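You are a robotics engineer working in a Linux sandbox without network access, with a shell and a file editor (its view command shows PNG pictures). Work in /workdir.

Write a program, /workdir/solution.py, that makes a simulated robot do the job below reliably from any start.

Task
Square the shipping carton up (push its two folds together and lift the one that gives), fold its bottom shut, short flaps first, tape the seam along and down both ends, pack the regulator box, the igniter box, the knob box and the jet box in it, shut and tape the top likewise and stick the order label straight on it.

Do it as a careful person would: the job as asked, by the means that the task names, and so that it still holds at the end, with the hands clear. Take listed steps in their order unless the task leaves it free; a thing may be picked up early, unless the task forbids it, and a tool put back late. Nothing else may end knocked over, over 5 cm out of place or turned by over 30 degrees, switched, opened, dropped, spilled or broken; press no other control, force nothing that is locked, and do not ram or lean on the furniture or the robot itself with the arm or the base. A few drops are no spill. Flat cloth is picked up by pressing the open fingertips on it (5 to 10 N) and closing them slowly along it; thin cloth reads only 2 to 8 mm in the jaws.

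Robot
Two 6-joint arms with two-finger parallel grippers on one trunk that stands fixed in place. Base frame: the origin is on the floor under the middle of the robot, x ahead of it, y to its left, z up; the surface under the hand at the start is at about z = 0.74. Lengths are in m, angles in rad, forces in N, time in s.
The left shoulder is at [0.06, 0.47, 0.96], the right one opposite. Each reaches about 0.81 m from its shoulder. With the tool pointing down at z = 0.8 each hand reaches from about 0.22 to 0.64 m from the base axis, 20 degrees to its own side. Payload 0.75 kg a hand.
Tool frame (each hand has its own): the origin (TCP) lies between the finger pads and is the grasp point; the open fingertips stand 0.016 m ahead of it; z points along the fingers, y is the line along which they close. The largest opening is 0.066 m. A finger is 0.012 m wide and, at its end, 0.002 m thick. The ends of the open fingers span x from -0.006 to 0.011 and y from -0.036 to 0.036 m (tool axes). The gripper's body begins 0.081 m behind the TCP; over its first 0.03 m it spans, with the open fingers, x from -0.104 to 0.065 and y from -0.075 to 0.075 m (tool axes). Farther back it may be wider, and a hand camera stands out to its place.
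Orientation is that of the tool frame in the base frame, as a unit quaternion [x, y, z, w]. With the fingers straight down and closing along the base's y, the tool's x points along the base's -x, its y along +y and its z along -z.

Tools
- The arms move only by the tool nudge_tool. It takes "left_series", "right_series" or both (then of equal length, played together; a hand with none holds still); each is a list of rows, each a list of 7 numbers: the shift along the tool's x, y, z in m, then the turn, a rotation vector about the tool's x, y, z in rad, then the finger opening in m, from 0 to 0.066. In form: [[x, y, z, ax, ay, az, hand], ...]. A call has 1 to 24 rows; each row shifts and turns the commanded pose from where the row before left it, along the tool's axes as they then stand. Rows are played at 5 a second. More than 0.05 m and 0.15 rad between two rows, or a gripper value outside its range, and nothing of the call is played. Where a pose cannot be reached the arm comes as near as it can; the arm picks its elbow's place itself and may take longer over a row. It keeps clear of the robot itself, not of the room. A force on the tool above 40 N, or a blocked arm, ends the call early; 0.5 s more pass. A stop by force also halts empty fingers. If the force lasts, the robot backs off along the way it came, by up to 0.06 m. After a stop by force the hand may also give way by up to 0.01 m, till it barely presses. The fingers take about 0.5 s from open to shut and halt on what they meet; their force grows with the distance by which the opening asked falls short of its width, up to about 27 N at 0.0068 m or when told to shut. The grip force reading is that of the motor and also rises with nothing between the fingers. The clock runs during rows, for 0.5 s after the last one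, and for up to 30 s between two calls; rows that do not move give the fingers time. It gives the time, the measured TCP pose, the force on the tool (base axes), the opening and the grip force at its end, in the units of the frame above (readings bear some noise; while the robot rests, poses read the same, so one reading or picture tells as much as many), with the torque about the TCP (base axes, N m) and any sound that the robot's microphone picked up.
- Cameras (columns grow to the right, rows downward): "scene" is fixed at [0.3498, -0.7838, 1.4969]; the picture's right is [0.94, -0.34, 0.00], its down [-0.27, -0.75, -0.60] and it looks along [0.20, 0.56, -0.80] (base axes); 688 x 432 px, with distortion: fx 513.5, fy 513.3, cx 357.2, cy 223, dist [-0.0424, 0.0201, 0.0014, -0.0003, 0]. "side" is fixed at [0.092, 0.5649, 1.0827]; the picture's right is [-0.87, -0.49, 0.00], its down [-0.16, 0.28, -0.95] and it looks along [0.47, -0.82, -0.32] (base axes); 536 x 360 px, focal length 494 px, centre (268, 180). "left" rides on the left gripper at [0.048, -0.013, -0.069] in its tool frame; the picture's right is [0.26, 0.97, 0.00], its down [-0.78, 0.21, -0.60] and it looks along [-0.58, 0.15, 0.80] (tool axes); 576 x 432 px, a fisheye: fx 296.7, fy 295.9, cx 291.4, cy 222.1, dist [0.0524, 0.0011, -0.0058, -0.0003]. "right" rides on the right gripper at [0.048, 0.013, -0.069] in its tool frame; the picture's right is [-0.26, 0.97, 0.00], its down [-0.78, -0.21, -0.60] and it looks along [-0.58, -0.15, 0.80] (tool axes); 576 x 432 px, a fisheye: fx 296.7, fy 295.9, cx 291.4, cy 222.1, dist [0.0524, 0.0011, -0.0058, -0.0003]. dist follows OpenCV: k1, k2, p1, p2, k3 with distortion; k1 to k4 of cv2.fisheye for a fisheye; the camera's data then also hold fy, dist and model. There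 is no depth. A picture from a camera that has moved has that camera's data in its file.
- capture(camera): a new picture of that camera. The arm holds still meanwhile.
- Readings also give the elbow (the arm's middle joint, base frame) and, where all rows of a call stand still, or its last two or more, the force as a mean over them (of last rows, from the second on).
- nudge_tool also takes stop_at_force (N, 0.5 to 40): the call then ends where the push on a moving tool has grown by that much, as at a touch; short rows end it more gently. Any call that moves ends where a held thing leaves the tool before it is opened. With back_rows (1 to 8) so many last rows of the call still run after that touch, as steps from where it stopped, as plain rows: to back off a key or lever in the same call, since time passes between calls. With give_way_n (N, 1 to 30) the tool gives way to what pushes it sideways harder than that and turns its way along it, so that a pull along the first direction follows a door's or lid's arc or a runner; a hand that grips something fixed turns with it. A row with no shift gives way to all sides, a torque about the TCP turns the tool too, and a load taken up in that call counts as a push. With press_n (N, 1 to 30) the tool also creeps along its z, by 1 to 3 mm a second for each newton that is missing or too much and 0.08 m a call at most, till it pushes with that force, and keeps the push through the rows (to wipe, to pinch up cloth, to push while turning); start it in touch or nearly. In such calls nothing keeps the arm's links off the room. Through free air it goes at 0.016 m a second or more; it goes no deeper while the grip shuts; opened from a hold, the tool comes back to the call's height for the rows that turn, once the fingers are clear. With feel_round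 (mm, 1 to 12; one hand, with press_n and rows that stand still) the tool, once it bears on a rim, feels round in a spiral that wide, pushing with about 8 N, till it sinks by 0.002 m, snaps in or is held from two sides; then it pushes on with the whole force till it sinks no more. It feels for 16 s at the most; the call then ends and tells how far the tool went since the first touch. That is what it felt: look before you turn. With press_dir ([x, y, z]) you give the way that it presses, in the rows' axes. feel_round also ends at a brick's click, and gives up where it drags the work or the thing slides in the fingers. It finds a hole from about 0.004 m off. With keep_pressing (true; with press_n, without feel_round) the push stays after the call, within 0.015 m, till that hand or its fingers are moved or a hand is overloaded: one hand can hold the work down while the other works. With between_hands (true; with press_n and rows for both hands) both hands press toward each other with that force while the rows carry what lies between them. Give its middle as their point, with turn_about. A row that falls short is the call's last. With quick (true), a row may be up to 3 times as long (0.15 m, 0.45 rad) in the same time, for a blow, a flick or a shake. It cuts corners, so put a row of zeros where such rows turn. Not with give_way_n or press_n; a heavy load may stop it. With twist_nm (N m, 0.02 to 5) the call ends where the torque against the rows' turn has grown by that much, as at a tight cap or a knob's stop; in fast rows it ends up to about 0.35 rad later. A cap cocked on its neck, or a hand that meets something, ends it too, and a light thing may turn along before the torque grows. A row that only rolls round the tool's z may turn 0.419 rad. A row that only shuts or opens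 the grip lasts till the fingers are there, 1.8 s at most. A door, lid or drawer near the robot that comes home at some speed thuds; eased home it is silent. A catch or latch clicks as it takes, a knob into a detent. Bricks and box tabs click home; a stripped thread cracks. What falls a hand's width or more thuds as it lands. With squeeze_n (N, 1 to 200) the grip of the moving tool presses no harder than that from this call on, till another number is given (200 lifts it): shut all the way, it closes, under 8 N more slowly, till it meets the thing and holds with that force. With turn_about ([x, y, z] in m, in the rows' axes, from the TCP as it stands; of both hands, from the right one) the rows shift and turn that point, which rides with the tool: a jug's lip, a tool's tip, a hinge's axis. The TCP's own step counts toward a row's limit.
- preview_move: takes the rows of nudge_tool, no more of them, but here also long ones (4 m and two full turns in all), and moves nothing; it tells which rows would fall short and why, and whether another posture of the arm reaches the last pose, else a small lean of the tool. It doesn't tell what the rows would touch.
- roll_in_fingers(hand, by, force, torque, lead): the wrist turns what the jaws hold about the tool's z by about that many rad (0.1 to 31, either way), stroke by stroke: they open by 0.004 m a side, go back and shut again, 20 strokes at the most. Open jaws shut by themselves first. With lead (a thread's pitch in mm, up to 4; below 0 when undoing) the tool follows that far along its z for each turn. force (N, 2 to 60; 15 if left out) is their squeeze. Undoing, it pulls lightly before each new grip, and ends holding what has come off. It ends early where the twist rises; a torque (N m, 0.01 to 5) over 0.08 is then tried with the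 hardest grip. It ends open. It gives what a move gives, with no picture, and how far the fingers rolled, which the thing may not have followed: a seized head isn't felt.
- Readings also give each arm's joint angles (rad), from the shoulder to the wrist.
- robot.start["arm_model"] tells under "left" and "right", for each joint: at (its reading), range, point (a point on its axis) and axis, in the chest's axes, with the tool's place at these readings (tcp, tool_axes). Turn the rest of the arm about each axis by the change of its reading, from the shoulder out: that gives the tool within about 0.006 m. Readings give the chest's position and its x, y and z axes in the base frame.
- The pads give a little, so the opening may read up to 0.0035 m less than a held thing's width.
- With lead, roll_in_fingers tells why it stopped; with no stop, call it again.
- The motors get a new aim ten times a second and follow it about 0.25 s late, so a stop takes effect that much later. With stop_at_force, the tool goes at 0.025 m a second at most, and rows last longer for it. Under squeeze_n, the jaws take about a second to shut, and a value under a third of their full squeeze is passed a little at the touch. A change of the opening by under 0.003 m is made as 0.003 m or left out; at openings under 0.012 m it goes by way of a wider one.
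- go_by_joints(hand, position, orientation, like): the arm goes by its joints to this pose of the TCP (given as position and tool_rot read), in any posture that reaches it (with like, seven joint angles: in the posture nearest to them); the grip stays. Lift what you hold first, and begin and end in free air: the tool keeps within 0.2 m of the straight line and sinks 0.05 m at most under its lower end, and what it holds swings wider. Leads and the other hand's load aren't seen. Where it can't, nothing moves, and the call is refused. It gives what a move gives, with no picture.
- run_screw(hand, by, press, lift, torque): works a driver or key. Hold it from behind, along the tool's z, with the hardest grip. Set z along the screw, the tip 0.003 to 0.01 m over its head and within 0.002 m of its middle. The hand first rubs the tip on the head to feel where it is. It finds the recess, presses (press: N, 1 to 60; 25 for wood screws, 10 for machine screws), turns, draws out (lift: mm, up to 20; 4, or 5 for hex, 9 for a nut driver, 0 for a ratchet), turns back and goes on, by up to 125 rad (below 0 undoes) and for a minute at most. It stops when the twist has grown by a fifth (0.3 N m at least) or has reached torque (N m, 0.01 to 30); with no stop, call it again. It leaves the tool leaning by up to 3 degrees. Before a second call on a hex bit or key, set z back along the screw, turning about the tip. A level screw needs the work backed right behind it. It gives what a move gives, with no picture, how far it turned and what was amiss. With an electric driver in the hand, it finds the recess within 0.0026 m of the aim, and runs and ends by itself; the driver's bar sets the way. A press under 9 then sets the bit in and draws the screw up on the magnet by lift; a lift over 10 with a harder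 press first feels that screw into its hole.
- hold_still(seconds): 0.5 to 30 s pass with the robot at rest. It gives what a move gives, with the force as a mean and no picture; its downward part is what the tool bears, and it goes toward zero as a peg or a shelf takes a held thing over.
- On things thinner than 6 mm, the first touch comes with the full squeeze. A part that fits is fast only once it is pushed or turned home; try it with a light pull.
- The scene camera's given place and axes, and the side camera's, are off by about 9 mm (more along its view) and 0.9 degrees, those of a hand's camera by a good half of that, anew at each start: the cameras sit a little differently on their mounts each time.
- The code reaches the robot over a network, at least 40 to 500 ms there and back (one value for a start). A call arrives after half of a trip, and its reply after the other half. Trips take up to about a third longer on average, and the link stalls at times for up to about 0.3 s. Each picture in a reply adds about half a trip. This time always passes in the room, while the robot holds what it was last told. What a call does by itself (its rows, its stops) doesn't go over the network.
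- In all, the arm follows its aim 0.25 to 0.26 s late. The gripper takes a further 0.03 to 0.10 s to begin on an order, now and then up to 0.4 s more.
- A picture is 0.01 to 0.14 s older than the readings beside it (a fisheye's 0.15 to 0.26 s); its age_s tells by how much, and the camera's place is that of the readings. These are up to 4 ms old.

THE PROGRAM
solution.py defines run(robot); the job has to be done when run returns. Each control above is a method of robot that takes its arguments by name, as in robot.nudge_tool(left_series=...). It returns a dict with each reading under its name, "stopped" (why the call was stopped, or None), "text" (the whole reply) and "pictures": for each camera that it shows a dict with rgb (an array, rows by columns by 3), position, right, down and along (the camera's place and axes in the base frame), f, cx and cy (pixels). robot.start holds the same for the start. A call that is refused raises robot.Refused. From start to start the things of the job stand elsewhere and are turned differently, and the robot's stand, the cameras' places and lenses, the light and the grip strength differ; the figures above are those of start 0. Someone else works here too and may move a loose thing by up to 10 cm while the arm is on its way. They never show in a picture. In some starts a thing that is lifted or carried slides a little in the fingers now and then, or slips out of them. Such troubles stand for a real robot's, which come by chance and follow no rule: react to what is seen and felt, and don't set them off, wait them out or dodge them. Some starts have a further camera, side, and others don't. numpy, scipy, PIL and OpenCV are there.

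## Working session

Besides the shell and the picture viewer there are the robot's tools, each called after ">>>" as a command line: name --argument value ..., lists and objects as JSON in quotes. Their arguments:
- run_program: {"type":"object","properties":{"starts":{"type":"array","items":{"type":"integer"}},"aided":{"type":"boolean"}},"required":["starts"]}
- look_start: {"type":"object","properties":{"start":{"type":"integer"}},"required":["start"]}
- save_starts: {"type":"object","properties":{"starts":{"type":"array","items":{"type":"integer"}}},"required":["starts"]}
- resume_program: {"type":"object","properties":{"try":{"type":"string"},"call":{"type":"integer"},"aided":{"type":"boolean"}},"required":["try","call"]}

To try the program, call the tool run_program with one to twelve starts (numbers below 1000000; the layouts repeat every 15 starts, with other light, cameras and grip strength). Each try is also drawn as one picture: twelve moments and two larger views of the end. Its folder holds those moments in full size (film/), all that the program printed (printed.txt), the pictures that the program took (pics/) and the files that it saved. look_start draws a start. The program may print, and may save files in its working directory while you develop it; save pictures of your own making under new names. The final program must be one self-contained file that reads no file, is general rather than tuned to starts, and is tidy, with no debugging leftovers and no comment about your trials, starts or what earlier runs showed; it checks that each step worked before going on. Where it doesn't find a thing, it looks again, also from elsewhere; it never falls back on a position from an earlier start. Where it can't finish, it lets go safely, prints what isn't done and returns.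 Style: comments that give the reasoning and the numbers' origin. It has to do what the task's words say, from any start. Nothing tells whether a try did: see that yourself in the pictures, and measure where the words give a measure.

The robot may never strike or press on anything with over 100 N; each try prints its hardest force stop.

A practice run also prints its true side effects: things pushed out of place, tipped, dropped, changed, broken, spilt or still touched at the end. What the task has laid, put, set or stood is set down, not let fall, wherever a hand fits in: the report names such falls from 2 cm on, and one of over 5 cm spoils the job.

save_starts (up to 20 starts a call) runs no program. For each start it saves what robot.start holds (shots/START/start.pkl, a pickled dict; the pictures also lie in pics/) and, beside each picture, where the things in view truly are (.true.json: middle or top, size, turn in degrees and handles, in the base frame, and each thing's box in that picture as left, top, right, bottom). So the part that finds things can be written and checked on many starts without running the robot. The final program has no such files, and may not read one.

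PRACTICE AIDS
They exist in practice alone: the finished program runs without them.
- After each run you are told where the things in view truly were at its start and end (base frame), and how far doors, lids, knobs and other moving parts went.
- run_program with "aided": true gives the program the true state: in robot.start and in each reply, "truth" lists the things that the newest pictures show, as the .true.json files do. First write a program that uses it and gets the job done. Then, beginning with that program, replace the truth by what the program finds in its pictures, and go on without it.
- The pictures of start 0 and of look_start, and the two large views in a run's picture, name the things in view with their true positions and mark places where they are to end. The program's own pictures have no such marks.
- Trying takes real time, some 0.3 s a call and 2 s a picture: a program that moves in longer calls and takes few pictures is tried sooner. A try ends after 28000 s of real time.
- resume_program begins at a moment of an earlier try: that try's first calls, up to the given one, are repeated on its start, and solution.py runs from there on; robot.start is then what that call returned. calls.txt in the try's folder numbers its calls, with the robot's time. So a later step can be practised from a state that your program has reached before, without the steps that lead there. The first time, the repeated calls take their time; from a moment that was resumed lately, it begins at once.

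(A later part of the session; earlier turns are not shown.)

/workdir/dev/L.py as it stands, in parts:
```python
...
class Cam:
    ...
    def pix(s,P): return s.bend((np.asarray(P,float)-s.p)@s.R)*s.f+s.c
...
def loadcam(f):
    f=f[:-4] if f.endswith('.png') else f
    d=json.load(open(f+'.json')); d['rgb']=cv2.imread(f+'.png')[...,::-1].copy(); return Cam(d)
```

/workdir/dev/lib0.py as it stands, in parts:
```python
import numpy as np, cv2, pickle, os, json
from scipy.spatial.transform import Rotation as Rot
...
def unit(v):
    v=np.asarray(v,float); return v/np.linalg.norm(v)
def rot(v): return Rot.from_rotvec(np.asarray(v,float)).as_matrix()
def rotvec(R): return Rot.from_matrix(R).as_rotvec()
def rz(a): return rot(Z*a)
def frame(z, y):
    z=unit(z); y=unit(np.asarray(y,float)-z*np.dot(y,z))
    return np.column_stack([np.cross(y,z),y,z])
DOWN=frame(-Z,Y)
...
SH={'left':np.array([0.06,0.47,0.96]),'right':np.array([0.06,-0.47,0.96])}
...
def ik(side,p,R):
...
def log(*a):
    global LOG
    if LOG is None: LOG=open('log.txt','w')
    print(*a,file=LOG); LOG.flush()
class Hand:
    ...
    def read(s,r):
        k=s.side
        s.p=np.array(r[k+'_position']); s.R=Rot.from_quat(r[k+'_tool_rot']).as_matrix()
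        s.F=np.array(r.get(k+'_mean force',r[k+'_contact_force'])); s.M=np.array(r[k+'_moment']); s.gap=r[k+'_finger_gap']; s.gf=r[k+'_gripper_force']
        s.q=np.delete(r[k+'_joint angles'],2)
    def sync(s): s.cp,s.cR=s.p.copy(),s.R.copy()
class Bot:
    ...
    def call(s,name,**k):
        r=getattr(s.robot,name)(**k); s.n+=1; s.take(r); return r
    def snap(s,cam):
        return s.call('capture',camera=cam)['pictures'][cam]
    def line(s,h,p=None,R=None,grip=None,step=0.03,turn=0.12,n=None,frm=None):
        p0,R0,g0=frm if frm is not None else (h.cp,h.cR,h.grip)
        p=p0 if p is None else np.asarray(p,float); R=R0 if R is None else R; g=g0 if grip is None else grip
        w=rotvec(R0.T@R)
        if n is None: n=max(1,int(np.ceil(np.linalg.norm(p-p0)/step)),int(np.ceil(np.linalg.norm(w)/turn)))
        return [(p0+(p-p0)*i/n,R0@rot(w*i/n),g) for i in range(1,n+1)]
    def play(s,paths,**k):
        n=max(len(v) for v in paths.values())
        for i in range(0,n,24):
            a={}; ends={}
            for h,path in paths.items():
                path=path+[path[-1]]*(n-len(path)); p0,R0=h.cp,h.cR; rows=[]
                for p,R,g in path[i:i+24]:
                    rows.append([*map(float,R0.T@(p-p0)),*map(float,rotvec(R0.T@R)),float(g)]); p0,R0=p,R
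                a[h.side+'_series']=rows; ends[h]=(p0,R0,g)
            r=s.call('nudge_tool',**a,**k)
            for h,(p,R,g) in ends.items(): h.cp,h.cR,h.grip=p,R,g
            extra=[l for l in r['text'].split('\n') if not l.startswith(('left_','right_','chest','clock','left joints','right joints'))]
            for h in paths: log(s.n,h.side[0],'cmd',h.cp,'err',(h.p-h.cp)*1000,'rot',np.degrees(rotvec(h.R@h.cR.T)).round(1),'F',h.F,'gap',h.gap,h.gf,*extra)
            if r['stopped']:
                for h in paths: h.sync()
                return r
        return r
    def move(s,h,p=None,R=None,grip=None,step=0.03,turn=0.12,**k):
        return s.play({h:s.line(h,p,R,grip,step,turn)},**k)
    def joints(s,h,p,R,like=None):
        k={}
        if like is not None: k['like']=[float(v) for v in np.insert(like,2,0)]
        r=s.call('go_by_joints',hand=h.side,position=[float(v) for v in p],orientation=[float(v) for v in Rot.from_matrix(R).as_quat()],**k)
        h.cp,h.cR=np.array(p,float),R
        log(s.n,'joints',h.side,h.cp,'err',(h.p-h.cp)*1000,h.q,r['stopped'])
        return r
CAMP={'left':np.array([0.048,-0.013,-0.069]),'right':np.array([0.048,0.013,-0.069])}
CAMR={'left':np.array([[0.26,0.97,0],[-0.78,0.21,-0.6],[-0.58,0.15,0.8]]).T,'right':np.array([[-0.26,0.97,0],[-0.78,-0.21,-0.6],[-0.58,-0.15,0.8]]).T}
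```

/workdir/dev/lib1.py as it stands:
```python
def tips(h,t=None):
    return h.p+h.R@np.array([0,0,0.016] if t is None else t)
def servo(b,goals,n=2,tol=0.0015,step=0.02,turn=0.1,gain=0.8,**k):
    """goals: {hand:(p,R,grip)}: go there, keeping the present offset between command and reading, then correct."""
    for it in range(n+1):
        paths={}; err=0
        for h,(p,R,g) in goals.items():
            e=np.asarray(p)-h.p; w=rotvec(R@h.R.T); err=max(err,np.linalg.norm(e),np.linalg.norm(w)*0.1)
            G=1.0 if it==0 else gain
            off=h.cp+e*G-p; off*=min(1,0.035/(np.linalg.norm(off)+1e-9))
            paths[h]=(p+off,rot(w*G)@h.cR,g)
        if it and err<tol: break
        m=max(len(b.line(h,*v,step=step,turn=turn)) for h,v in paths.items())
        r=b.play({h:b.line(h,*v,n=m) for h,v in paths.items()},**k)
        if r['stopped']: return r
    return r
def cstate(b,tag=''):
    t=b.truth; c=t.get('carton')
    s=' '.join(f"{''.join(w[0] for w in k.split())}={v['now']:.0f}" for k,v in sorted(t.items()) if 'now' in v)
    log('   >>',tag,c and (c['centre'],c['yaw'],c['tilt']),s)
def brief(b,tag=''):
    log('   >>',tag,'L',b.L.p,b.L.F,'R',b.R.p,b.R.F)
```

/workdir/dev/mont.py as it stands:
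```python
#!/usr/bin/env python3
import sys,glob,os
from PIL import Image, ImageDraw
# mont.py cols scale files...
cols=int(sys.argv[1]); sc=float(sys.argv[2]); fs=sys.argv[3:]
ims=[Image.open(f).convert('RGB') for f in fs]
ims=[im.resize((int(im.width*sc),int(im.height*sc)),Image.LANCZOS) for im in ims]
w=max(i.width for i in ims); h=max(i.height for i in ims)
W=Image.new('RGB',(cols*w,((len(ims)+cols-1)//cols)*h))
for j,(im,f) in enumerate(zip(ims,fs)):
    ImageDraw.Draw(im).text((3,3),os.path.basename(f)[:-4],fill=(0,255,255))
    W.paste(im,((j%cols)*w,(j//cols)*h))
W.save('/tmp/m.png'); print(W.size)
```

View /tmp/m.png

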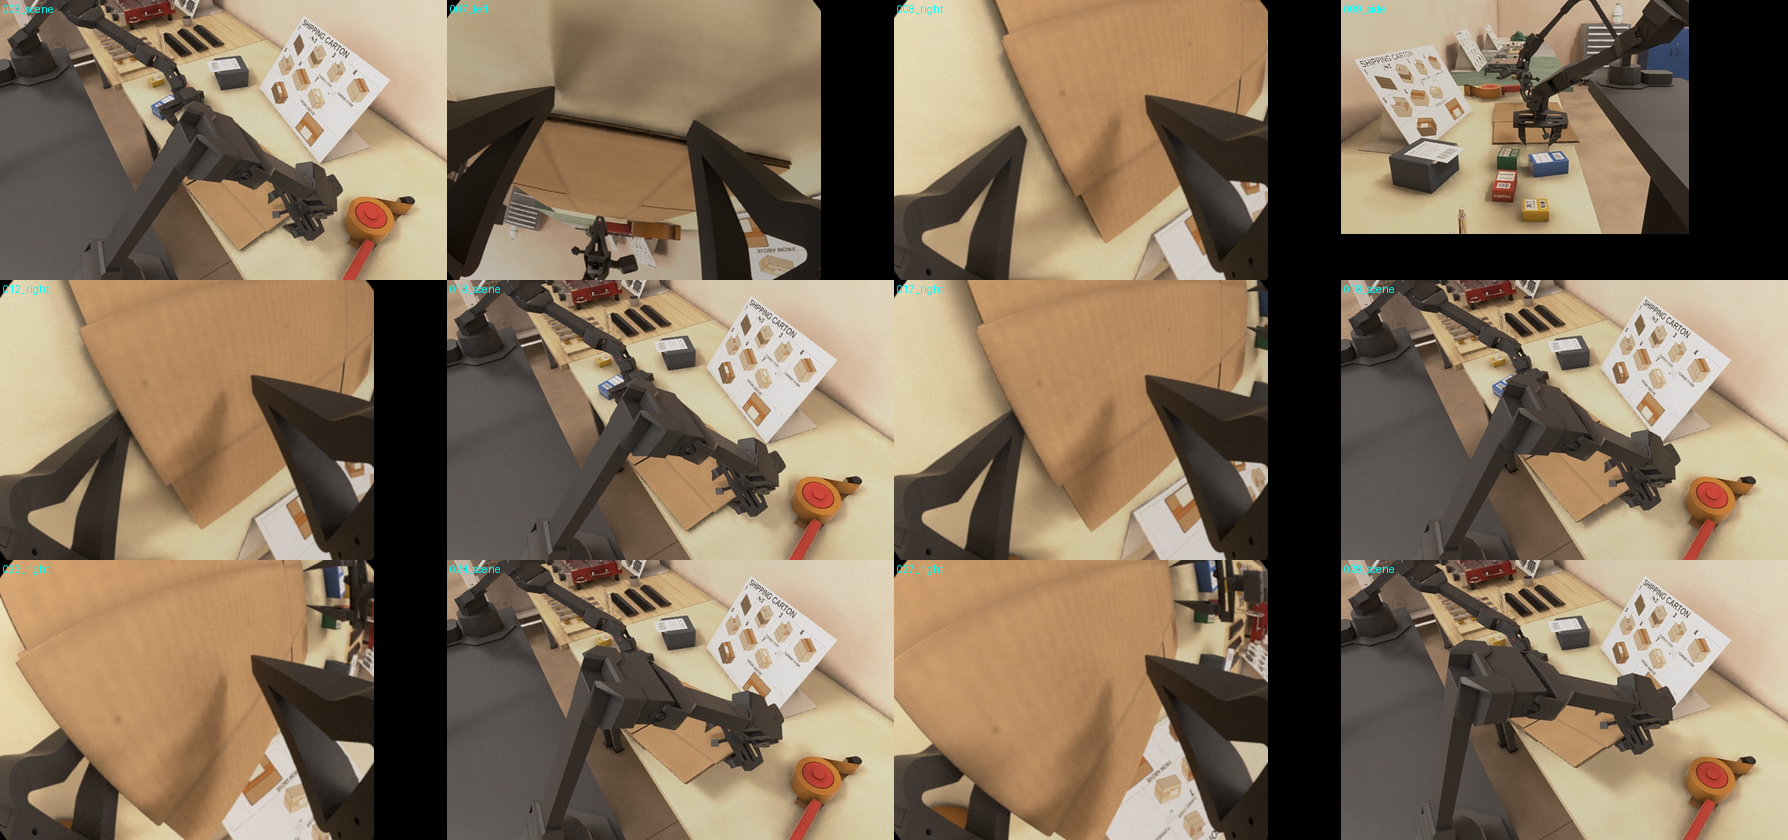

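```bash
cd /workdir/dev && cat >> lib1.py <<'E'
def aim(side,cam,target,up):
    """tool pose whose camera stands at cam and looks at target; 'up' is the picture's up"""
    al=unit(np.array(target)-cam); dn=unit(-np.array(up,float)+al*np.dot(up,al))
    C=np.column_stack([np.cross(dn,al),dn,al]); U,_,V=np.linalg.svd(CAMR[side]); R=C@(U@V).T
    return np.array(cam)-R@CAMP[side],R
E
cat > e4.py <<'E'
def run(robot):
    b=Bot(robot); L,R=b.L,b.R
    P=np.array([0.38,-0.08,0.93])
    p,Q=aim('left',np.array([0.38,0.14,1.0]),P+Z*0.07,(0,0,-1)); log(p,Q,ik('left',p,Q))
    servo(b,{R:(P,DOWN,0.066)},2)
    b.joints(L,p+Y*0.03,Q); servo(b,{L:(p,Q,0.066)},2)
    for a,g in((0,0.066),(np.pi/2,0.066),(np.pi/2,0.0),(-np.pi/2,0.066)):
        servo(b,{R:(P,rz(a/2)@DOWN,g)},0) if a<0 else 0
        servo(b,{R:(P,rz(a)@DOWN,g)},3); b.snap('left'); log('POSE',R.p,R.R.tolist(),L.p)
E
./mk lib0.py cam0.py lib1.py e4.py
```

```text
(no output)
```

>>> run_program --starts '[8]'

```text
start 8: the program ran to its end; ended at 32 s after 26 calls; force stops 0; side effects: none; picture: runs/006_start8/film.png
truly, at the start (base frame, m): shipping carton middle [0.439, -0.166, 0.742], turned -84.0 degrees; regulator box middle [0.401, 0.112, 0.759], turned -75.0 degrees; shipping carton inside top [0.395, -0.171, 0.828], turned -84.0 degrees; igniter box middle [0.501, 0.209, 0.755], turned 177.0 degrees; knob box middle [0.501, 0.091, 0.759], turned -97.0 degrees; jet box middle [0.434, 0.291, 0.753], turned -87.0 degrees; order label middle [0.668, 0.168, 0.815], turned -108.0 degrees; shipping carton left wall middle [0.436, -0.132, 0.749], turned to 2.0 degrees (shut 90.0, open 0.0); shipping carton left bottom flap middle [0.346, -0.14, 0.749], turned to 0.0 degrees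 (shut 90.0, open 0.0); shipping carton front bottom flap middle [0.346, -0.176, 0.742], turned to 0.0 degrees (shut 90.0, open 0.0); shipping carton left top flap middle [0.525, -0.123, 0.749], turned to 0.0 degrees (shut 90.0, open 0.0); shipping carton back wall middle [0.456, -0.336, 0.752], turned to 178.0 degrees (shut 90.0, open 0.0); shipping carton front top flap middle [0.532, -0.157, 0.742], turned to 0.0 degrees (shut 90.0, open 0.0); shipping carton back bottom flap middle [0.363, -0.345, 0.752], turned to 0.0 degrees (shut 90.0, open 0.0); shipping carton right wall middle [0.459, -0.371, 0.745], turned to 2.0 degrees (shut 90.0, open 0.0); shipping carton right bottom flap middle [0.37, -0.379, 0.745], turned to -0.0 degrees (shut 90.0, open 0.0)
truly, at the end (base frame, m): shipping carton middle [0.439, -0.166, 0.742], turned -84.0 degrees; regulator box middle [0.401, 0.112, 0.759], turned -75.0 degrees; shipping carton inside top [0.395, -0.171, 0.828], turned -84.0 degrees; igniter box middle [0.501, 0.209, 0.755], turned 177.0 degrees; knob box middle [0.501, 0.091, 0.759], turned -97.0 degrees; jet box middle [0.434, 0.291, 0.753], turned -87.0 degrees; order label middle [0.668, 0.168, 0.815], turned -108.0 degrees; shipping carton left bottom flap middle [0.346, -0.14, 0.749], turned to 0.0 degrees (shut 90.0, open 0.0); shipping carton left wall middle [0.436, -0.132, 0.749], turned to 2.0 degrees (shut 90.0, open 0.0); shipping carton front bottom flap middle [0.346, -0.176, 0.742], turned to 0.0 degrees (shut 90.0, open 0.0); shipping carton left top flap middle [0.525, -0.123, 0.749], turned to 0.0 degrees (shut 90.0, open 0.0); shipping carton front top flap middle [0.532, -0.157, 0.742], turned to 0.0 degrees (shut 90.0, open 0.0); shipping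 carton back bottom flap middle [0.363, -0.345, 0.752], turned to 0.0 degrees (shut 90.0, open 0.0); shipping carton back wall middle [0.456, -0.336, 0.752], turned to 178.0 degrees (shut 90.0, open 0.0); shipping carton back top flap middle [0.549, -0.326, 0.752], turned to 0.0 degrees (shut 90.0, open 0.0); shipping carton right bottom flap middle [0.37, -0.379, 0.745], turned to -0.0 degrees (shut 90.0, open 0.0)
truly, parts that move: shipping carton left wall turns from 90 (shut) to 0 (open) degrees: 2 at the start, 2 to 2 on the way, 2 at the end; shipping carton left bottom flap turns from 90 (shut) to 0 (open) degrees: 0 at the start, 0 to 0 on the way, 0 at the end; shipping carton front bottom flap turns from 90 (shut) to 0 (open) degrees: 0 at the start, 0 to 0 on the way, 0 at the end; shipping carton left top flap turns from 90 (shut) to 0 (open) degrees: 0 at the start, 0 to 0 on the way, 0 at the end; shipping carton back wall turns from 90 (shut) to 0 (open) degrees: 178 at the start, 178 to 178 on the way, 178 at the end; shipping carton front top flap turns from 90 (shut) to 0 (open) degrees: 0 at the start, 0 to 0 on the way, 0 at the end; shipping carton back bottom flap turns from 90 (shut) to 0 (open) degrees: 0 at the start, 0 to 0 on the way, 0 at the end; shipping carton right wall turns from 90 (shut) to 0 (open) degrees: 2 at the start, 2 to 2 on the way, 2 at the end
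```

```bash
cd /workdir/runs; cd $(ls | tail -1); cat > /tmp/t.py <<'E'
import sys,glob; sys.path.insert(0,'/workdir/dev')
from L import *
ims=[]
for f in sorted(glob.glob('pics/*left.png'))[1:]:
    c=loadcam(f); r=0.0005
    xs=np.arange(0.38-0.11,0.38+0.11,r); zs=np.arange(0.93+0.25,0.93-0.04,-r)
    P=np.stack(np.broadcast_arrays(xs[None,:],-0.08,zs[:,None]),-1); uv=c.pix(P).astype(np.float32)
    im=cv2.remap(c.rgb,uv[...,0],uv[...,1],cv2.INTER_CUBIC); im=(255*(im/255.)**0.55).astype(np.uint8)
    for x in range(20,440,40):
        for z in range(20,580,40): cv2.circle(im,(x,z),1,(0,255,255),-1)
    cv2.circle(im,(220,500),3,(255,0,0),-1)
    ims.append(im)
cv2.imwrite('/tmp/m.png',np.hstack(ims)[...,::-1])
E
python3 /tmp/t.py
```

```text
(no output)
```

View /tmp/m.png

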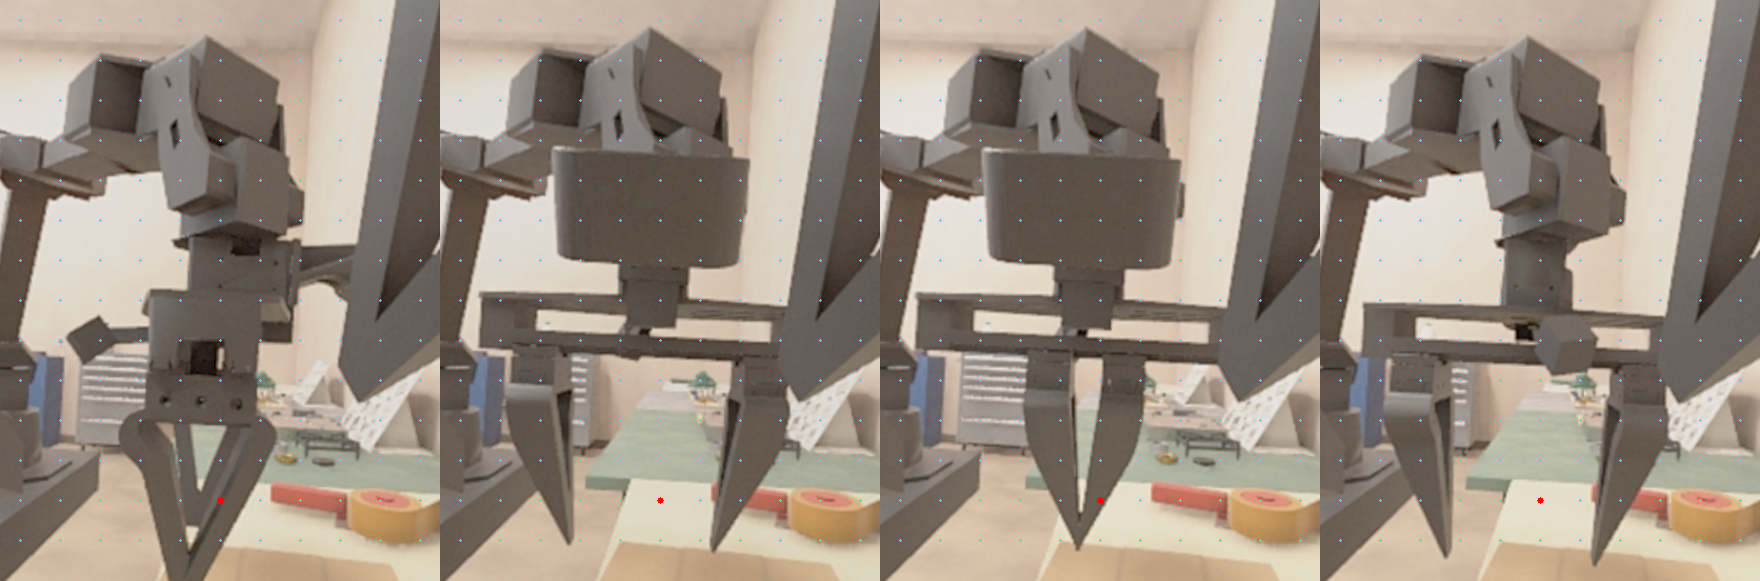

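```bash
cd /workdir/dev && python3 - <<'E'
s=open('lib0.py').read()
s=s.replace("for h in paths: log(s.n,h.side[0],'cmd',h.cp,'err',(h.p-h.cp)*1000,'rot',np.degrees(rotvec(h.R@h.cR.T)).round(1),'F',h.F,'gap',h.gap,h.gf,*extra)",
"for h in paths: log(s.n,h.side[0],'p',h.p.round(3),'e',((h.p-h.cp)*1000).round(),np.degrees(rotvec(h.R@h.cR.T)).round(),'F',h.F.round(),'g',round(h.gap*1000,1),round(h.gf),*[e for e in extra if not e.startswith('stops so')])")
open('lib0.py','w').write(s)
E
cat > lg <<'E'
#!/bin/bash
cd /workdir/runs; cd $(ls | tail -1); sed 's/  */ /g; s/\[ /[/g; s/ \]/]/g; s/\. / /g; s/\.\]/]/g' log.txt | cut -c1-${2:-200} | grep -E "${1:-.}"
E
cat > pm <<'E'
#!/bin/bash
# pm cols scale [pattern]: montage of the last run's own pictures
cd /workdir/runs; cd $(ls | tail -1); /workdir/dev/mont.py $1 $2 $(ls pics/*.png | grep -v '/000_' | grep -E "${3:-.}" | tail -n ${4:-100})
E
chmod +x lg pm
cat > e3.py <<'E'
def run(robot):
    b=Bot(robot); L,R=b.L,b.R
    c=b.truth['carton']; a=np.radians(c['yaw']); u=np.array([np.cos(a),np.sin(a),0]); v=np.cross(Z,u); O=np.array([*c['centre'][:2],0.74])
    def RL(t): t=np.radians(t); return frame(-Z*np.cos(t)+u*np.sin(t),-u)
    def RR(t): t=np.radians(t); return frame(-Z*np.cos(t)-u*np.sin(t),-u)
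    PL=O-u*0.135; PR=O+u*0.305
    gl=lambda P,t,g=0.066:(P-RL(t)@np.array([0,g/2+0.001,0.016]),RL(t),g)
    gr=lambda P,t,g=0.0:(P-RR(t)@np.array([0,-g/2,0.016]),RR(t),g)
    servo(b,{L:gl(PL+Z*0.12,30),R:gr(PR+Z*0.12,5)},0,step=0.03)
    servo(b,{L:gl(PL+Z*0.02,30),R:gr(PR+Z*0.02,5)},2)
    for h in (L,R):
        b.move(h,h.cp-Z*0.04,step=0.003,stop_at_force=4)
    b.move(R,R.cp+Z*0.002)
    for i in range(12):
        b.play({L:b.line(L,L.cp+u*0.003),R:b.line(R,R.cp-u*0.005)}); cstate(b)
        if i==5: b.snap('left'); b.snap('right')
        if b.last['stopped']: break
    b.snap('left'); b.snap('right'); b.snap('scene'); b.snap('side')
E
./mk lib0.py cam0.py lib1.py e3.py
```

```text
(no output)
```

>>> run_program --starts '[8]' --aided true

```text
start 8: the program ran to its end; ended at 23 s after 25 calls; force stops 0; side effects: spares left is still touched; spares back is still touched; picture: runs/007_start8/film.png
truly, at the start (base frame, m): shipping carton middle [0.439, -0.166, 0.742], turned -84.0 degrees; regulator box middle [0.401, 0.112, 0.759], turned -75.0 degrees; shipping carton inside top [0.395, -0.171, 0.828], turned -84.0 degrees; igniter box middle [0.501, 0.209, 0.755], turned 177.0 degrees; knob box middle [0.501, 0.091, 0.759], turned -97.0 degrees; jet box middle [0.434, 0.291, 0.753], turned -87.0 degrees; order label middle [0.668, 0.168, 0.815], turned -108.0 degrees; shipping carton left wall middle [0.436, -0.132, 0.749], turned to 2.0 degrees (shut 90.0, open 0.0); shipping carton left bottom flap middle [0.346, -0.14, 0.749], turned to 0.0 degrees (shut 90.0, open 0.0); shipping carton front bottom flap middle [0.346, -0.176, 0.742], turned to 0.0 degrees (shut 90.0, open 0.0); shipping carton left top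 flap middle [0.525, -0.123, 0.749], turned to 0.0 degrees (shut 90.0, open 0.0); shipping carton back wall middle [0.456, -0.336, 0.752], turned to 178.0 degrees (shut 90.0, open 0.0); shipping carton front top flap middle [0.532, -0.157, 0.742], turned to 0.0 degrees (shut 90.0, open 0.0); shipping carton back bottom flap middle [0.363, -0.345, 0.752], turned to 0.0 degrees (shut 90.0, open 0.0); shipping carton right wall middle [0.459, -0.371, 0.745], turned to 2.0 degrees (shut 90.0, open 0.0); shipping carton right bottom flap middle [0.37, -0.379, 0.745], turned to -0.0 degrees (shut 90.0, open 0.0)
truly, at the end (base frame, m): shipping carton middle [0.438, -0.121, 0.742], turned -85.0 degrees; regulator box middle [0.401, 0.112, 0.759], turned -75.0 degrees; igniter box middle [0.501, 0.209, 0.755], turned 177.0 degrees; knob box middle [0.501, 0.091, 0.759], turned -97.0 degrees; jet box middle [0.434, 0.291, 0.753], turned -87.0 degrees; order label middle [0.668, 0.168, 0.815], turned -108.0 degrees; shipping carton left wall middle [0.435, -0.086, 0.749], turned to 2.0 degrees (shut 90.0, open 0.0); shipping carton left bottom flap middle [0.346, -0.094, 0.749], turned to 0.0 degrees (shut 90.0, open 0.0); shipping carton left top flap middle [0.525, -0.079, 0.749], turned to 0.0 degrees (shut 90.0, open 0.0); shipping carton front bottom flap middle [0.345, -0.129, 0.742], turned to 0.0 degrees (shut 90.0, open 0.0); shipping carton front top flap middle [0.532, -0.113, 0.742], turned to 0.0 degrees (shut 90.0, open 0.0); shipping carton back wall middle [0.453, -0.291, 0.752], turned to 178.0 degrees (shut 90.0, open 0.0); shipping carton right bottom flap middle [0.366, -0.333, 0.745], turned to -0.0 degrees (shut 90.0, open 0.0); shipping carton back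 top flap middle [0.546, -0.283, 0.752], turned to 0.0 degrees (shut 90.0, open 0.0); shipping carton back bottom flap middle [0.359, -0.298, 0.752], turned to 0.0 degrees (shut 90.0, open 0.0); red tape gun middle [0.61, -0.595, 0.769], turned 18.0 degrees
truly, parts that move: shipping carton left wall turns from 90 (shut) to 0 (open) degrees: 2 at the start, 2 to 2 on the way, 2 at the end; shipping carton left bottom flap turns from 90 (shut) to 0 (open) degrees: 0 at the start, 0 to 0 on the way, 0 at the end; shipping carton front bottom flap turns from 90 (shut) to 0 (open) degrees: 0 at the start, 0 to 0 on the way, 0 at the end; shipping carton left top flap turns from 90 (shut) to 0 (open) degrees: 0 at the start, 0 to 0 on the way, 0 at the end; shipping carton back wall turns from 90 (shut) to 0 (open) degrees: 178 at the start, 178 to 178 on the way, 178 at the end; shipping carton front top flap turns from 90 (shut) to 0 (open) degrees: 0 at the start, 0 to 0 on the way, 0 at the end; shipping carton back bottom flap turns from 90 (shut) to 0 (open) degrees: 0 at the start, 0 to 0 on the way, 0 at the end; shipping carton right wall turns from 90 (shut) to 0 (open) degrees: 2 at the start, 2 to 2 on the way, 2 at the end
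```

```bash
cd /workdir/dev; ./lg | tail -42;  ./pm 3 0.7
```

```text
3 r p [0.474 -0.471 0.775] e [4 2 5] [1 -1 -0] F [-0 0 3] g 0.0 25
4 l p [0.427 -0.053 0.789] e [1 -3 5] [-1 -0 -0] F [2 -2 1] g 66.1 0
4 r p [0.472 -0.47 0.775] e [4 2 3] [1 -1 -0] F [1 0 1] g 0.0 25
5 l p [0.427 -0.051 0.771] e [1 -1 27] [-0 0 -0] F [2 -2 3] g 66.1 0 stopped in row 9 (left hand): the force on the tool changed by as much as was asked; the commanded pose now lies on the row's line,
6 r p [0.472 -0.471 0.757] e [4 2 26] [0 -1 -0] F [2 -1 2] g 0.0 25 stopped in row 10 (right hand): the force on the tool changed by as much as was asked; the commanded pose now lies on the row's line
7 r p [0.471 -0.471 0.757] e [-2 0 -2] [0 0 0] F [1 -1 -2] g 0.0 26
8 l p [0.429 -0.052 0.774] e [1 2 3] [0 -0 0] F [-7 7 2] g 66.1 0
8 r p [0.47 -0.466 0.757] e [-2 -1 -2] [0 1 0] F [3 -0 -1] g 0.0 25
 >> ([0.439, -0.166, 0.742], -84.0, 0) bw=178 fbf=0 ftf=0 lbf=0 ltf=0 lw=2 rbf=-0 rtf=-0 rw=2
9 l p [0.43 -0.056 0.778] e [2 1 7] [0 -0 0] F [-6 8 2] g 66.1 0
9 r p [0.47 -0.466 0.757] e [-1 -5 -2] [-0 1 -0] F [5 -4 2] g 0.0 25
 >> ([0.439, -0.166, 0.742], -84.0, 0) bw=178 fbf=0 ftf=0 lbf=0 ltf=0 lw=2 rbf=-0 rtf=-0 rw=2
10 l p [0.43 -0.058 0.778] e [2 2 7] [0 -0 0] F [-8 10 2] g 66.1 0
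10 r p [0.47 -0.463 0.757] e [-1 -7 -2] [-0 1 -0] F [5 -5 2] g 0.0 25
 >> ([0.439, -0.166, 0.742], -84.0, 0) bw=178 fbf=0 ftf=0 lbf=0 ltf=0 lw=2 rbf=-0 rtf=-0 rw=2
11 l p [0.43 -0.062 0.778] e [2 1 7] [0 -0 0] F [-6 8 1] g 66.1 0
11 r p [0.469 -0.459 0.757] e [-1 -8 -2] [-0 1 -0] F [5 -6 2] g 0.0 25
 >> ([0.439, -0.164, 0.742], -84.0, 0) bw=178 fbf=0 ftf=0 lbf=0 ltf=0 lw=2 rbf=-0 rtf=-0 rw=2
12 l p [0.431 -0.065 0.778] e [3 1 8] [0 -0 0] F [-6 8 1] g 66.1 0
12 r p [0.468 -0.453 0.757] e [-1 -7 -2] [-0 1 -0] F [5 -6 3] g 0.0 26
 >> ([0.439, -0.157, 0.742], -84.0, 0) bw=178 fbf=0 ftf=0 lbf=0 ltf=0 lw=2 rbf=-0 rtf=-0 rw=2
13 l p [0.431 -0.067 0.779] e [2 2 8] [0 -0 0] F [-6 7 2] g 66.1 0
13 r p [0.468 -0.448 0.757] e [-1 -7 -2] [-0 1 -0] F [5 -5 3] g 0.0 25
 >> ([0.439, -0.152, 0.742], -85.0, 0) bw=178 fbf=0 ftf=0 lbf=0 ltf=0 lw=2 rbf=-0 rtf=-0 rw=2
16 l p [0.432 -0.071 0.779] e [3 1 8] [0 -0 0] F [-7 11 4] g 66.1 0
16 r p [0.468 -0.442 0.757] e [-1 -7 -2] [-0 1 -0] F [4 -4 1] g 0.0 25
 >> ([0.439, -0.147, 0.742], -85.0, 0) bw=178 fbf=0 ftf=0 lbf=0 ltf=0 lw=2 rbf=-0 rtf=-0 rw=2
17 l p [0.433 -0.073 0.779] e [4 2 8] [0 -0 0] F [-8 10 3] g 66.1 0
17 r p [0.467 -0.439 0.757] e [-1 -8 -2] [-0 1 -0] F [4 -6 4] g 0.0 25
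 >> ([0.439, -0.143, 0.742], -85.0, 0) bw=178 fbf=0 ftf=0 lbf=0 ltf=0 lw=2 rbf=-0 rtf=-0 rw=2
18 l p [0.434 -0.076 0.78] e [4 2 9] [0 -0 0] F [-8 13 4] g 66.1 0
18 r p [0.466 -0.433 0.757] e [-1 -7 -2] [-0 1 -0] F [4 -6 4] g 0.0 25
 >> ([0.438, -0.137, 0.742], -85.0, 0) bw=178 fbf=0 ftf=0 lbf=0 ltf=0 lw=2 rbf=-0 rtf=-0 rw=2
19 l p [0.434 -0.078 0.78] e [4 3 9] [0 -0 0] F [-8 10 3] g 66.1 0
19 r p [0.466 -0.431 0.757] e [-1 -10 -2] [-0 1 -1] F [6 -7 2] g 0.0 25
 >> ([0.438, -0.135, 0.742], -85.0, 0) bw=178 fbf=0 ftf=0 lbf=0 ltf=0 lw=2 rbf=-0 rtf=-0 rw=2
20 l p [0.435 -0.082 0.78] e [4 2 9] [0 -0 0] F [-8 12 4] g 66.1 0
20 r p [0.466 -0.424 0.757] e [-1 -8 -2] [-0 1 -0] F [5 -6 2] g 0.0 25
 >> ([0.438, -0.128, 0.742], -85.0, 0) bw=178 fbf=0 ftf=0 lbf=0 ltf=0 lw=2 rbf=-0 rtf=-0 rw=2
21 l p [0.436 -0.085 0.78] e [5 2 10] [0 -1 0] F [-7 10 3] g 66.1 0
21 r p [0.465 -0.418 0.757] e [-1 -7 -2] [-0 1 -0] F [4 -3 -1] g 0.0 25
 >> ([0.438, -0.122, 0.742], -85.0, 0) bw=178 fbf=0 ftf=0 lbf=0 ltf=0 lw=2 rbf=-0 rtf=-0 rw=2
(1443, 604)
```

View /tmp/m.png

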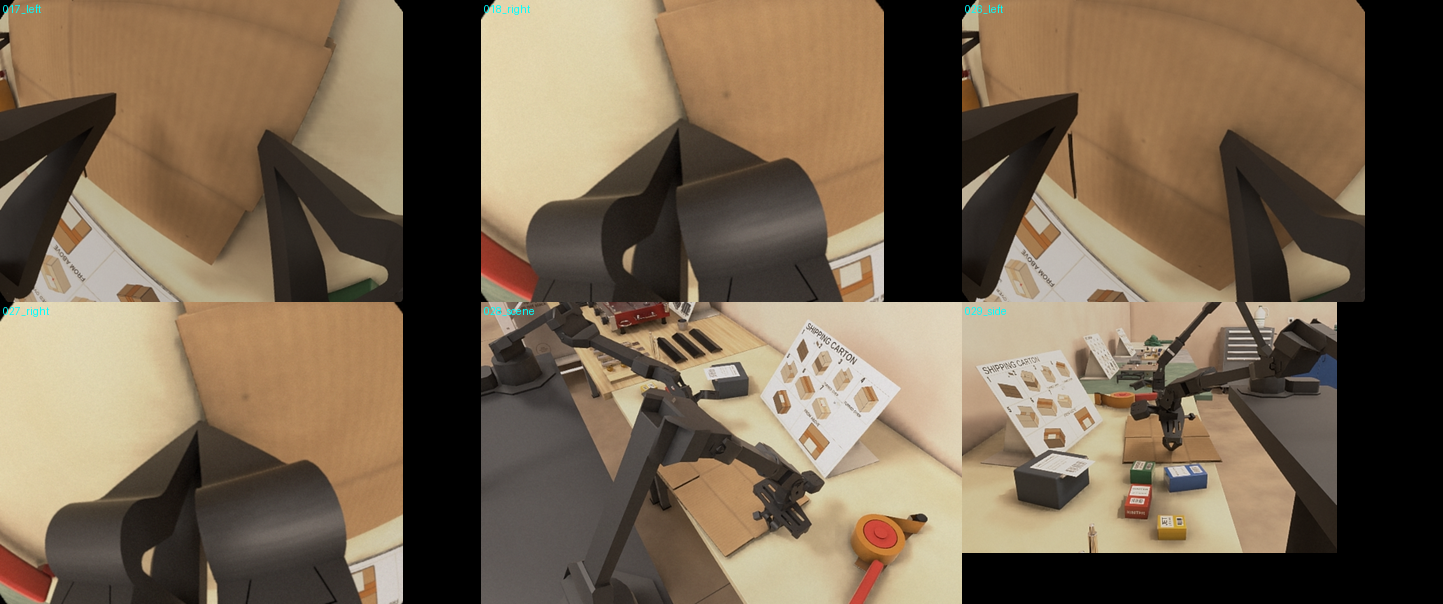

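```bash
cd /workdir/dev; ./lg "" 400| grep stopped | cut -c60-
```

```text
 g 66.1 0 stopped in row 9 (left hand): the force on the tool changed by as much as was asked; the commanded pose now lies on the row's line, as far along as the tool got
g 0.0 25 stopped in row 10 (right hand): the force on the tool changed by as much as was asked; the commanded pose now lies on the row's line, as far along as the tool got
```

```bash
cd /workdir/dev && python3 - <<'E'
s=open('lib0.py').read()
s=s.replace("""            r=s.call('nudge_tool',**a,**k)
""","""            r=s.call('nudge_tool',**a,**k); was={h:(h.cp,h.cR) for h in paths}
""")
s=s.replace("""                for h in paths: h.sync()
                return r""","""                for h,path in paths.items():
                    if "row's line" in r['text']:
                        j=min(int(re.search(r'in row (\\d+)',r['text']).group(1))-1+i,len(path)-1)
                        p0=was[h][0] if j==i else path[j-1][0]; d=path[j][0]-p0
                        h.cp=p0+d*((h.p-p0)@d)/(d@d) if d@d>1e-10 else p0; h.cR=path[j][1]
                    else: h.sync()
                return r""")
s=s.replace("import numpy as np,","import re, numpy as np,")
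s=s.replace("[e for e in extra if not","[e[:130] for e in extra if not")
open('lib0.py','w').write(s)
s=open('e3.py').read()
s=s.replace("""        b.move(h,h.cp-Z*0.04,step=0.003,stop_at_force=4)
    b.move(R,R.cp+Z*0.002)
""","""        off=(h.cp-h.p)[2]; b.move(h,h.cp-Z*0.04,step=0.003,stop_at_force=4); b.move(h,h.cp+Z*(off-(0.003 if h is L else -0.002)))
""")
s=s.replace("if i==5: b.snap('left'); b.snap('right')","if i==4: b.snap('left'); b.snap('right')").replace("b.snap('scene'); b.snap('side')","")
open('e3.py','w').write(s)
E
./mk lib0.py cam0.py lib1.py e3.py
```

```text
(no output)
```

>>> run_program --starts '[8]' --aided true

```text
start 8: the program ran to its end; ended at 24 s after 24 calls; force stops 0; side effects: spares left is still touched; spares back is still touched; picture: runs/008_start8/film.png
truly, at the start (base frame, m): shipping carton middle [0.439, -0.166, 0.742], turned -84.0 degrees; regulator box middle [0.401, 0.112, 0.759], turned -75.0 degrees; shipping carton inside top [0.395, -0.171, 0.828], turned -84.0 degrees; igniter box middle [0.501, 0.209, 0.755], turned 177.0 degrees; knob box middle [0.501, 0.091, 0.759], turned -97.0 degrees; jet box middle [0.434, 0.291, 0.753], turned -87.0 degrees; order label middle [0.668, 0.168, 0.815], turned -108.0 degrees; shipping carton left wall middle [0.436, -0.132, 0.749], turned to 2.0 degrees (shut 90.0, open 0.0); shipping carton left bottom flap middle [0.346, -0.14, 0.749], turned to 0.0 degrees (shut 90.0, open 0.0); shipping carton front bottom flap middle [0.346, -0.176, 0.742], turned to 0.0 degrees (shut 90.0, open 0.0); shipping carton left top flap middle [0.525, -0.123, 0.749], turned to 0.0 degrees (shut 90.0, open 0.0); shipping carton back wall middle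 [0.456, -0.336, 0.752], turned to 178.0 degrees (shut 90.0, open 0.0); shipping carton front top flap middle [0.532, -0.157, 0.742], turned to 0.0 degrees (shut 90.0, open 0.0); shipping carton back bottom flap middle [0.363, -0.345, 0.752], turned to 0.0 degrees (shut 90.0, open 0.0); shipping carton right wall middle [0.459, -0.371, 0.745], turned to 2.0 degrees (shut 90.0, open 0.0); shipping carton right bottom flap middle [0.37, -0.379, 0.745], turned to -0.0 degrees (shut 90.0, open 0.0)
truly, at the end (base frame, m): shipping carton middle [0.438, -0.125, 0.742], turned -85.0 degrees; regulator box middle [0.401, 0.112, 0.759], turned -75.0 degrees; shipping carton inside top [0.394, -0.129, 0.828], turned -85.0 degrees; igniter box middle [0.501, 0.209, 0.755], turned 177.0 degrees; knob box middle [0.501, 0.091, 0.759], turned -97.0 degrees; jet box middle [0.434, 0.291, 0.753], turned -87.0 degrees; order label middle [0.668, 0.168, 0.815], turned -108.0 degrees; shipping carton left wall middle [0.435, -0.09, 0.749], turned to 2.0 degrees (shut 90.0, open 0.0); shipping carton right wall middle [0.456, -0.329, 0.745], turned to 2.0 degrees (shut 90.0, open 0.0); shipping carton left top flap middle [0.525, -0.082, 0.749], turned to 0.0 degrees (shut 90.0, open 0.0); shipping carton left bottom flap middle [0.345, -0.098, 0.749], turned to 0.0 degrees (shut 90.0, open 0.0); shipping carton front top flap middle [0.532, -0.116, 0.742], turned to 0.0 degrees (shut 90.0, open 0.0); shipping carton front bottom flap middle [0.345, -0.133, 0.742], turned to 0.0 degrees (shut 90.0, open 0.0); shipping carton back wall middle [0.453, -0.294, 0.752], turned to 178.0 degrees (shut 90.0, open 0.0); shipping carton right bottom flap middle [0.366, -0.337, 0.745], turned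 to -0.0 degrees (shut 90.0, open 0.0); shipping carton back top flap middle [0.546, -0.286, 0.752], turned to 0.0 degrees (shut 90.0, open 0.0)
truly, parts that move: shipping carton left wall turns from 90 (shut) to 0 (open) degrees: 2 at the start, 2 to 2 on the way, 2 at the end; shipping carton left bottom flap turns from 90 (shut) to 0 (open) degrees: 0 at the start, 0 to 0 on the way, 0 at the end; shipping carton front bottom flap turns from 90 (shut) to 0 (open) degrees: 0 at the start, 0 to 0 on the way, 0 at the end; shipping carton left top flap turns from 90 (shut) to 0 (open) degrees: 0 at the start, 0 to 0 on the way, 0 at the end; shipping carton back wall turns from 90 (shut) to 0 (open) degrees: 178 at the start, 178 to 178 on the way, 178 at the end; shipping carton front top flap turns from 90 (shut) to 0 (open) degrees: 0 at the start, 0 to 0 on the way, 0 at the end; shipping carton back bottom flap turns from 90 (shut) to 0 (open) degrees: 0 at the start, 0 to 0 on the way, 0 at the end; shipping carton right wall turns from 90 (shut) to 0 (open) degrees: 2 at the start, 2 to 2 on the way, 2 at the end
```

```bash
cd /workdir/dev; ./lg | tail -38 | sed 's/[a-z]*f=-*0 //g'
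```

```text
7 r p [0.472 -0.471 0.757] e [4 2 26] [0 -1 -0] F [4 -1 4] g 0.0 25 stopped in row 10 (right hand): the force on the tool changed by as much as was asked; the commanded pose now lies on the row's li
8 r p [0.472 -0.471 0.757] e [4 2 0] [0 -1 -0] F [3 -1 1] g 0.0 25
9 l p [0.429 -0.053 0.775] e [3 -1 12] [-0 -0 0] F [-7 7 1] g 66.1 0
9 r p [0.472 -0.47 0.757] e [5 -3 0] [0 -1 -1] F [4 -4 3] g 0.0 25
 >> ([0.439, -0.166, 0.742], -84.0, 0) bw=178 lw=2 rw=2
10 l p [0.43 -0.057 0.778] e [2 -1 15] [-0 -0 0] F [-7 8 2] g 66.1 0
10 r p [0.472 -0.468 0.757] e [5 -5 0] [0 -1 -1] F [3 -6 3] g 0.0 25
 >> ([0.439, -0.166, 0.742], -84.0, 0) bw=178 lw=2 rw=2
11 l p [0.431 -0.06 0.779] e [3 -1 15] [-1 -0 0] F [-6 9 1] g 66.1 0
11 r p [0.472 -0.466 0.757] e [5 -8 0] [0 -1 -1] F [6 -9 6] g 0.0 25
 >> ([0.439, -0.166, 0.742], -84.0, 0) bw=178 lw=2 rw=2
12 l p [0.43 -0.063 0.779] e [3 -2 16] [-0 -0 0] F [-7 8 1] g 66.1 0
12 r p [0.471 -0.462 0.757] e [5 -9 0] [0 -1 -1] F [5 -8 6] g 0.0 25
 >> ([0.439, -0.166, 0.742], -84.0, 0) bw=178 lw=2 rw=2
13 l p [0.431 -0.066 0.778] e [3 -1 15] [-0 -0 0] F [-8 8 0] g 66.1 0
13 r p [0.47 -0.458 0.757] e [5 -10 0] [0 -1 -1] F [5 -9 7] g 0.0 24
 >> ([0.439, -0.162, 0.742], -84.0, 0) bw=178 lw=2 rw=2
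16 l p [0.432 -0.069 0.779] e [3 -1 15] [-0 -0 0] F [-8 9 2] g 66.1 0
16 r p [0.47 -0.452 0.757] e [5 -9 0] [0 -1 -1] F [5 -8 6] g 0.0 25
 >> ([0.439, -0.157, 0.742], -85.0, 0) bw=178 lw=2 rw=2
17 l p [0.432 -0.072 0.779] e [4 -1 16] [-0 -0 0] F [-7 9 2] g 66.1 0
17 r p [0.469 -0.441 0.757] e [5 -3 0] [0 -1 -0] F [4 -2 0] g 0.0 26
 >> ([0.438, -0.145, 0.742], -85.0, 0) bw=178 lw=2 rw=2
18 l p [0.433 -0.075 0.779] e [4 -1 16] [-1 -0 0] F [-8 9 3] g 66.1 0
18 r p [0.469 -0.44 0.757] e [5 -7 0] [0 -1 -1] F [6 -6 5] g 0.0 25
 >> ([0.438, -0.144, 0.742], -85.0, 0) bw=178 lw=2 rw=2
19 l p [0.434 -0.078 0.78] e [5 -1 16] [-1 -0 0] F [-8 10 2] g 66.1 0
19 r p [0.469 -0.439 0.757] e [6 -11 0] [-0 -1 -1] F [6 -9 6] g 0.0 25
 >> ([0.438, -0.143, 0.742], -85.0, 0) bw=178 lw=2 rw=2
20 l p [0.434 -0.08 0.78] e [5 -1 17] [-1 -0 0] F [-7 11 3] g 66.1 0
20 r p [0.468 -0.432 0.757] e [5 -9 0] [-0 -1 -1] F [4 -7 4] g 0.0 25
 >> ([0.438, -0.136, 0.742], -85.0, 0) bw=178 lw=2 rw=2
21 l p [0.435 -0.083 0.78] e [5 -0 17] [-1 -0 0] F [-9 13 4] g 66.1 0
21 r p [0.467 -0.423 0.757] e [5 -5 0] [0 -1 -0] F [4 -4 1] g 0.0 25
 >> ([0.438, -0.126, 0.742], -85.0, 0) bw=178 lw=2 rw=2
22 l p [0.436 -0.086 0.78] e [6 -0 17] [-1 -0 0] F [-8 11 4] g 66.1 0
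22 r p [0.467 -0.421 0.757] e [5 -8 0] [0 -1 -1] F [4 -7 4] g 0.0 25
 >> ([0.438, -0.125, 0.742], -85.0, 0) bw=178 lw=2 rw=2
```

```bash
cd /workdir/dev; ./lg " l p" | head -8; cat > e5.py <<'E'
def run(robot):
    b=Bot(robot); rng=np.random.default_rng(0); rec=[]
    for h in (b.L,b.R):
        s=1 if h is b.L else -1
        for P,t in (((0.38,s*0.25,0.9),0),((0.42,s*0.05,0.9),20),((0.45,-s*0.08,0.92),55)):
            d=unit((np.array(P)-SH[h.side])*[1,1,0]); t=np.radians(t); Q=frame(-Z*np.cos(t)+d*np.sin(t),np.cross(Z,d))
            b.move(h,P,Q)
            for i in range(16):
                dp=rng.uniform(-1,1,3)*0.035; w=rng.uniform(-1,1,3)*0.08
                if i%4==0: dp=-dp*[0,0,1]+h.cp*[1,1,0]-np.array(P)*[1,1,0]
                q0=h.q.copy(); b.move(h,P+dp,rot(w)@Q,step=0.01)
                rec.append((h.side,h.cp.copy(),h.cR.copy(),q0,h.q.copy(),h.F.copy(),h.M.copy(),h.p.copy()))
        b.move(h,(0.33,s*0.3,1.0),DOWN)
    pickle.dump(rec,open('rec.pkl','wb'))
E
./mk lib0.py cam0.py lib1.py e5.py
```

```text
1 l p [0.424 -0.052 0.893] e [-3 1 2] [1 0 -0] F [-6 7 0] g 66.1 0
2 l p [0.43 -0.058 0.796] e [0 -3 7] [-0 -0 -0] F [2 -3 2] g 66.1 0
3 l p [0.428 -0.054 0.791] e [1 -4 7] [-1 -0 -0] F [1 -2 2] g 66.1 0
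4 l p [0.427 -0.053 0.789] e [1 -3 5] [-1 -0 -0] F [2 -2 1] g 66.1 0
5 l p [0.427 -0.051 0.771] e [1 -1 27] [-0 0 -0] F [2 -2 3] g 66.1 0 stopped in row 9 (left hand): the force on the tool changed by as much as was asked; the commanded pose now lies on the row's line
6 l p [0.427 -0.051 0.771] e [1 -1 8] [-0 -0 0] F [-2 1 3] g 65.7 0
9 l p [0.429 -0.053 0.775] e [3 -1 12] [-0 -0 0] F [-7 7 1] g 66.1 0
10 l p [0.43 -0.057 0.778] e [2 -1 15] [-0 -0 0] F [-7 8 2] g 66.1 0
```

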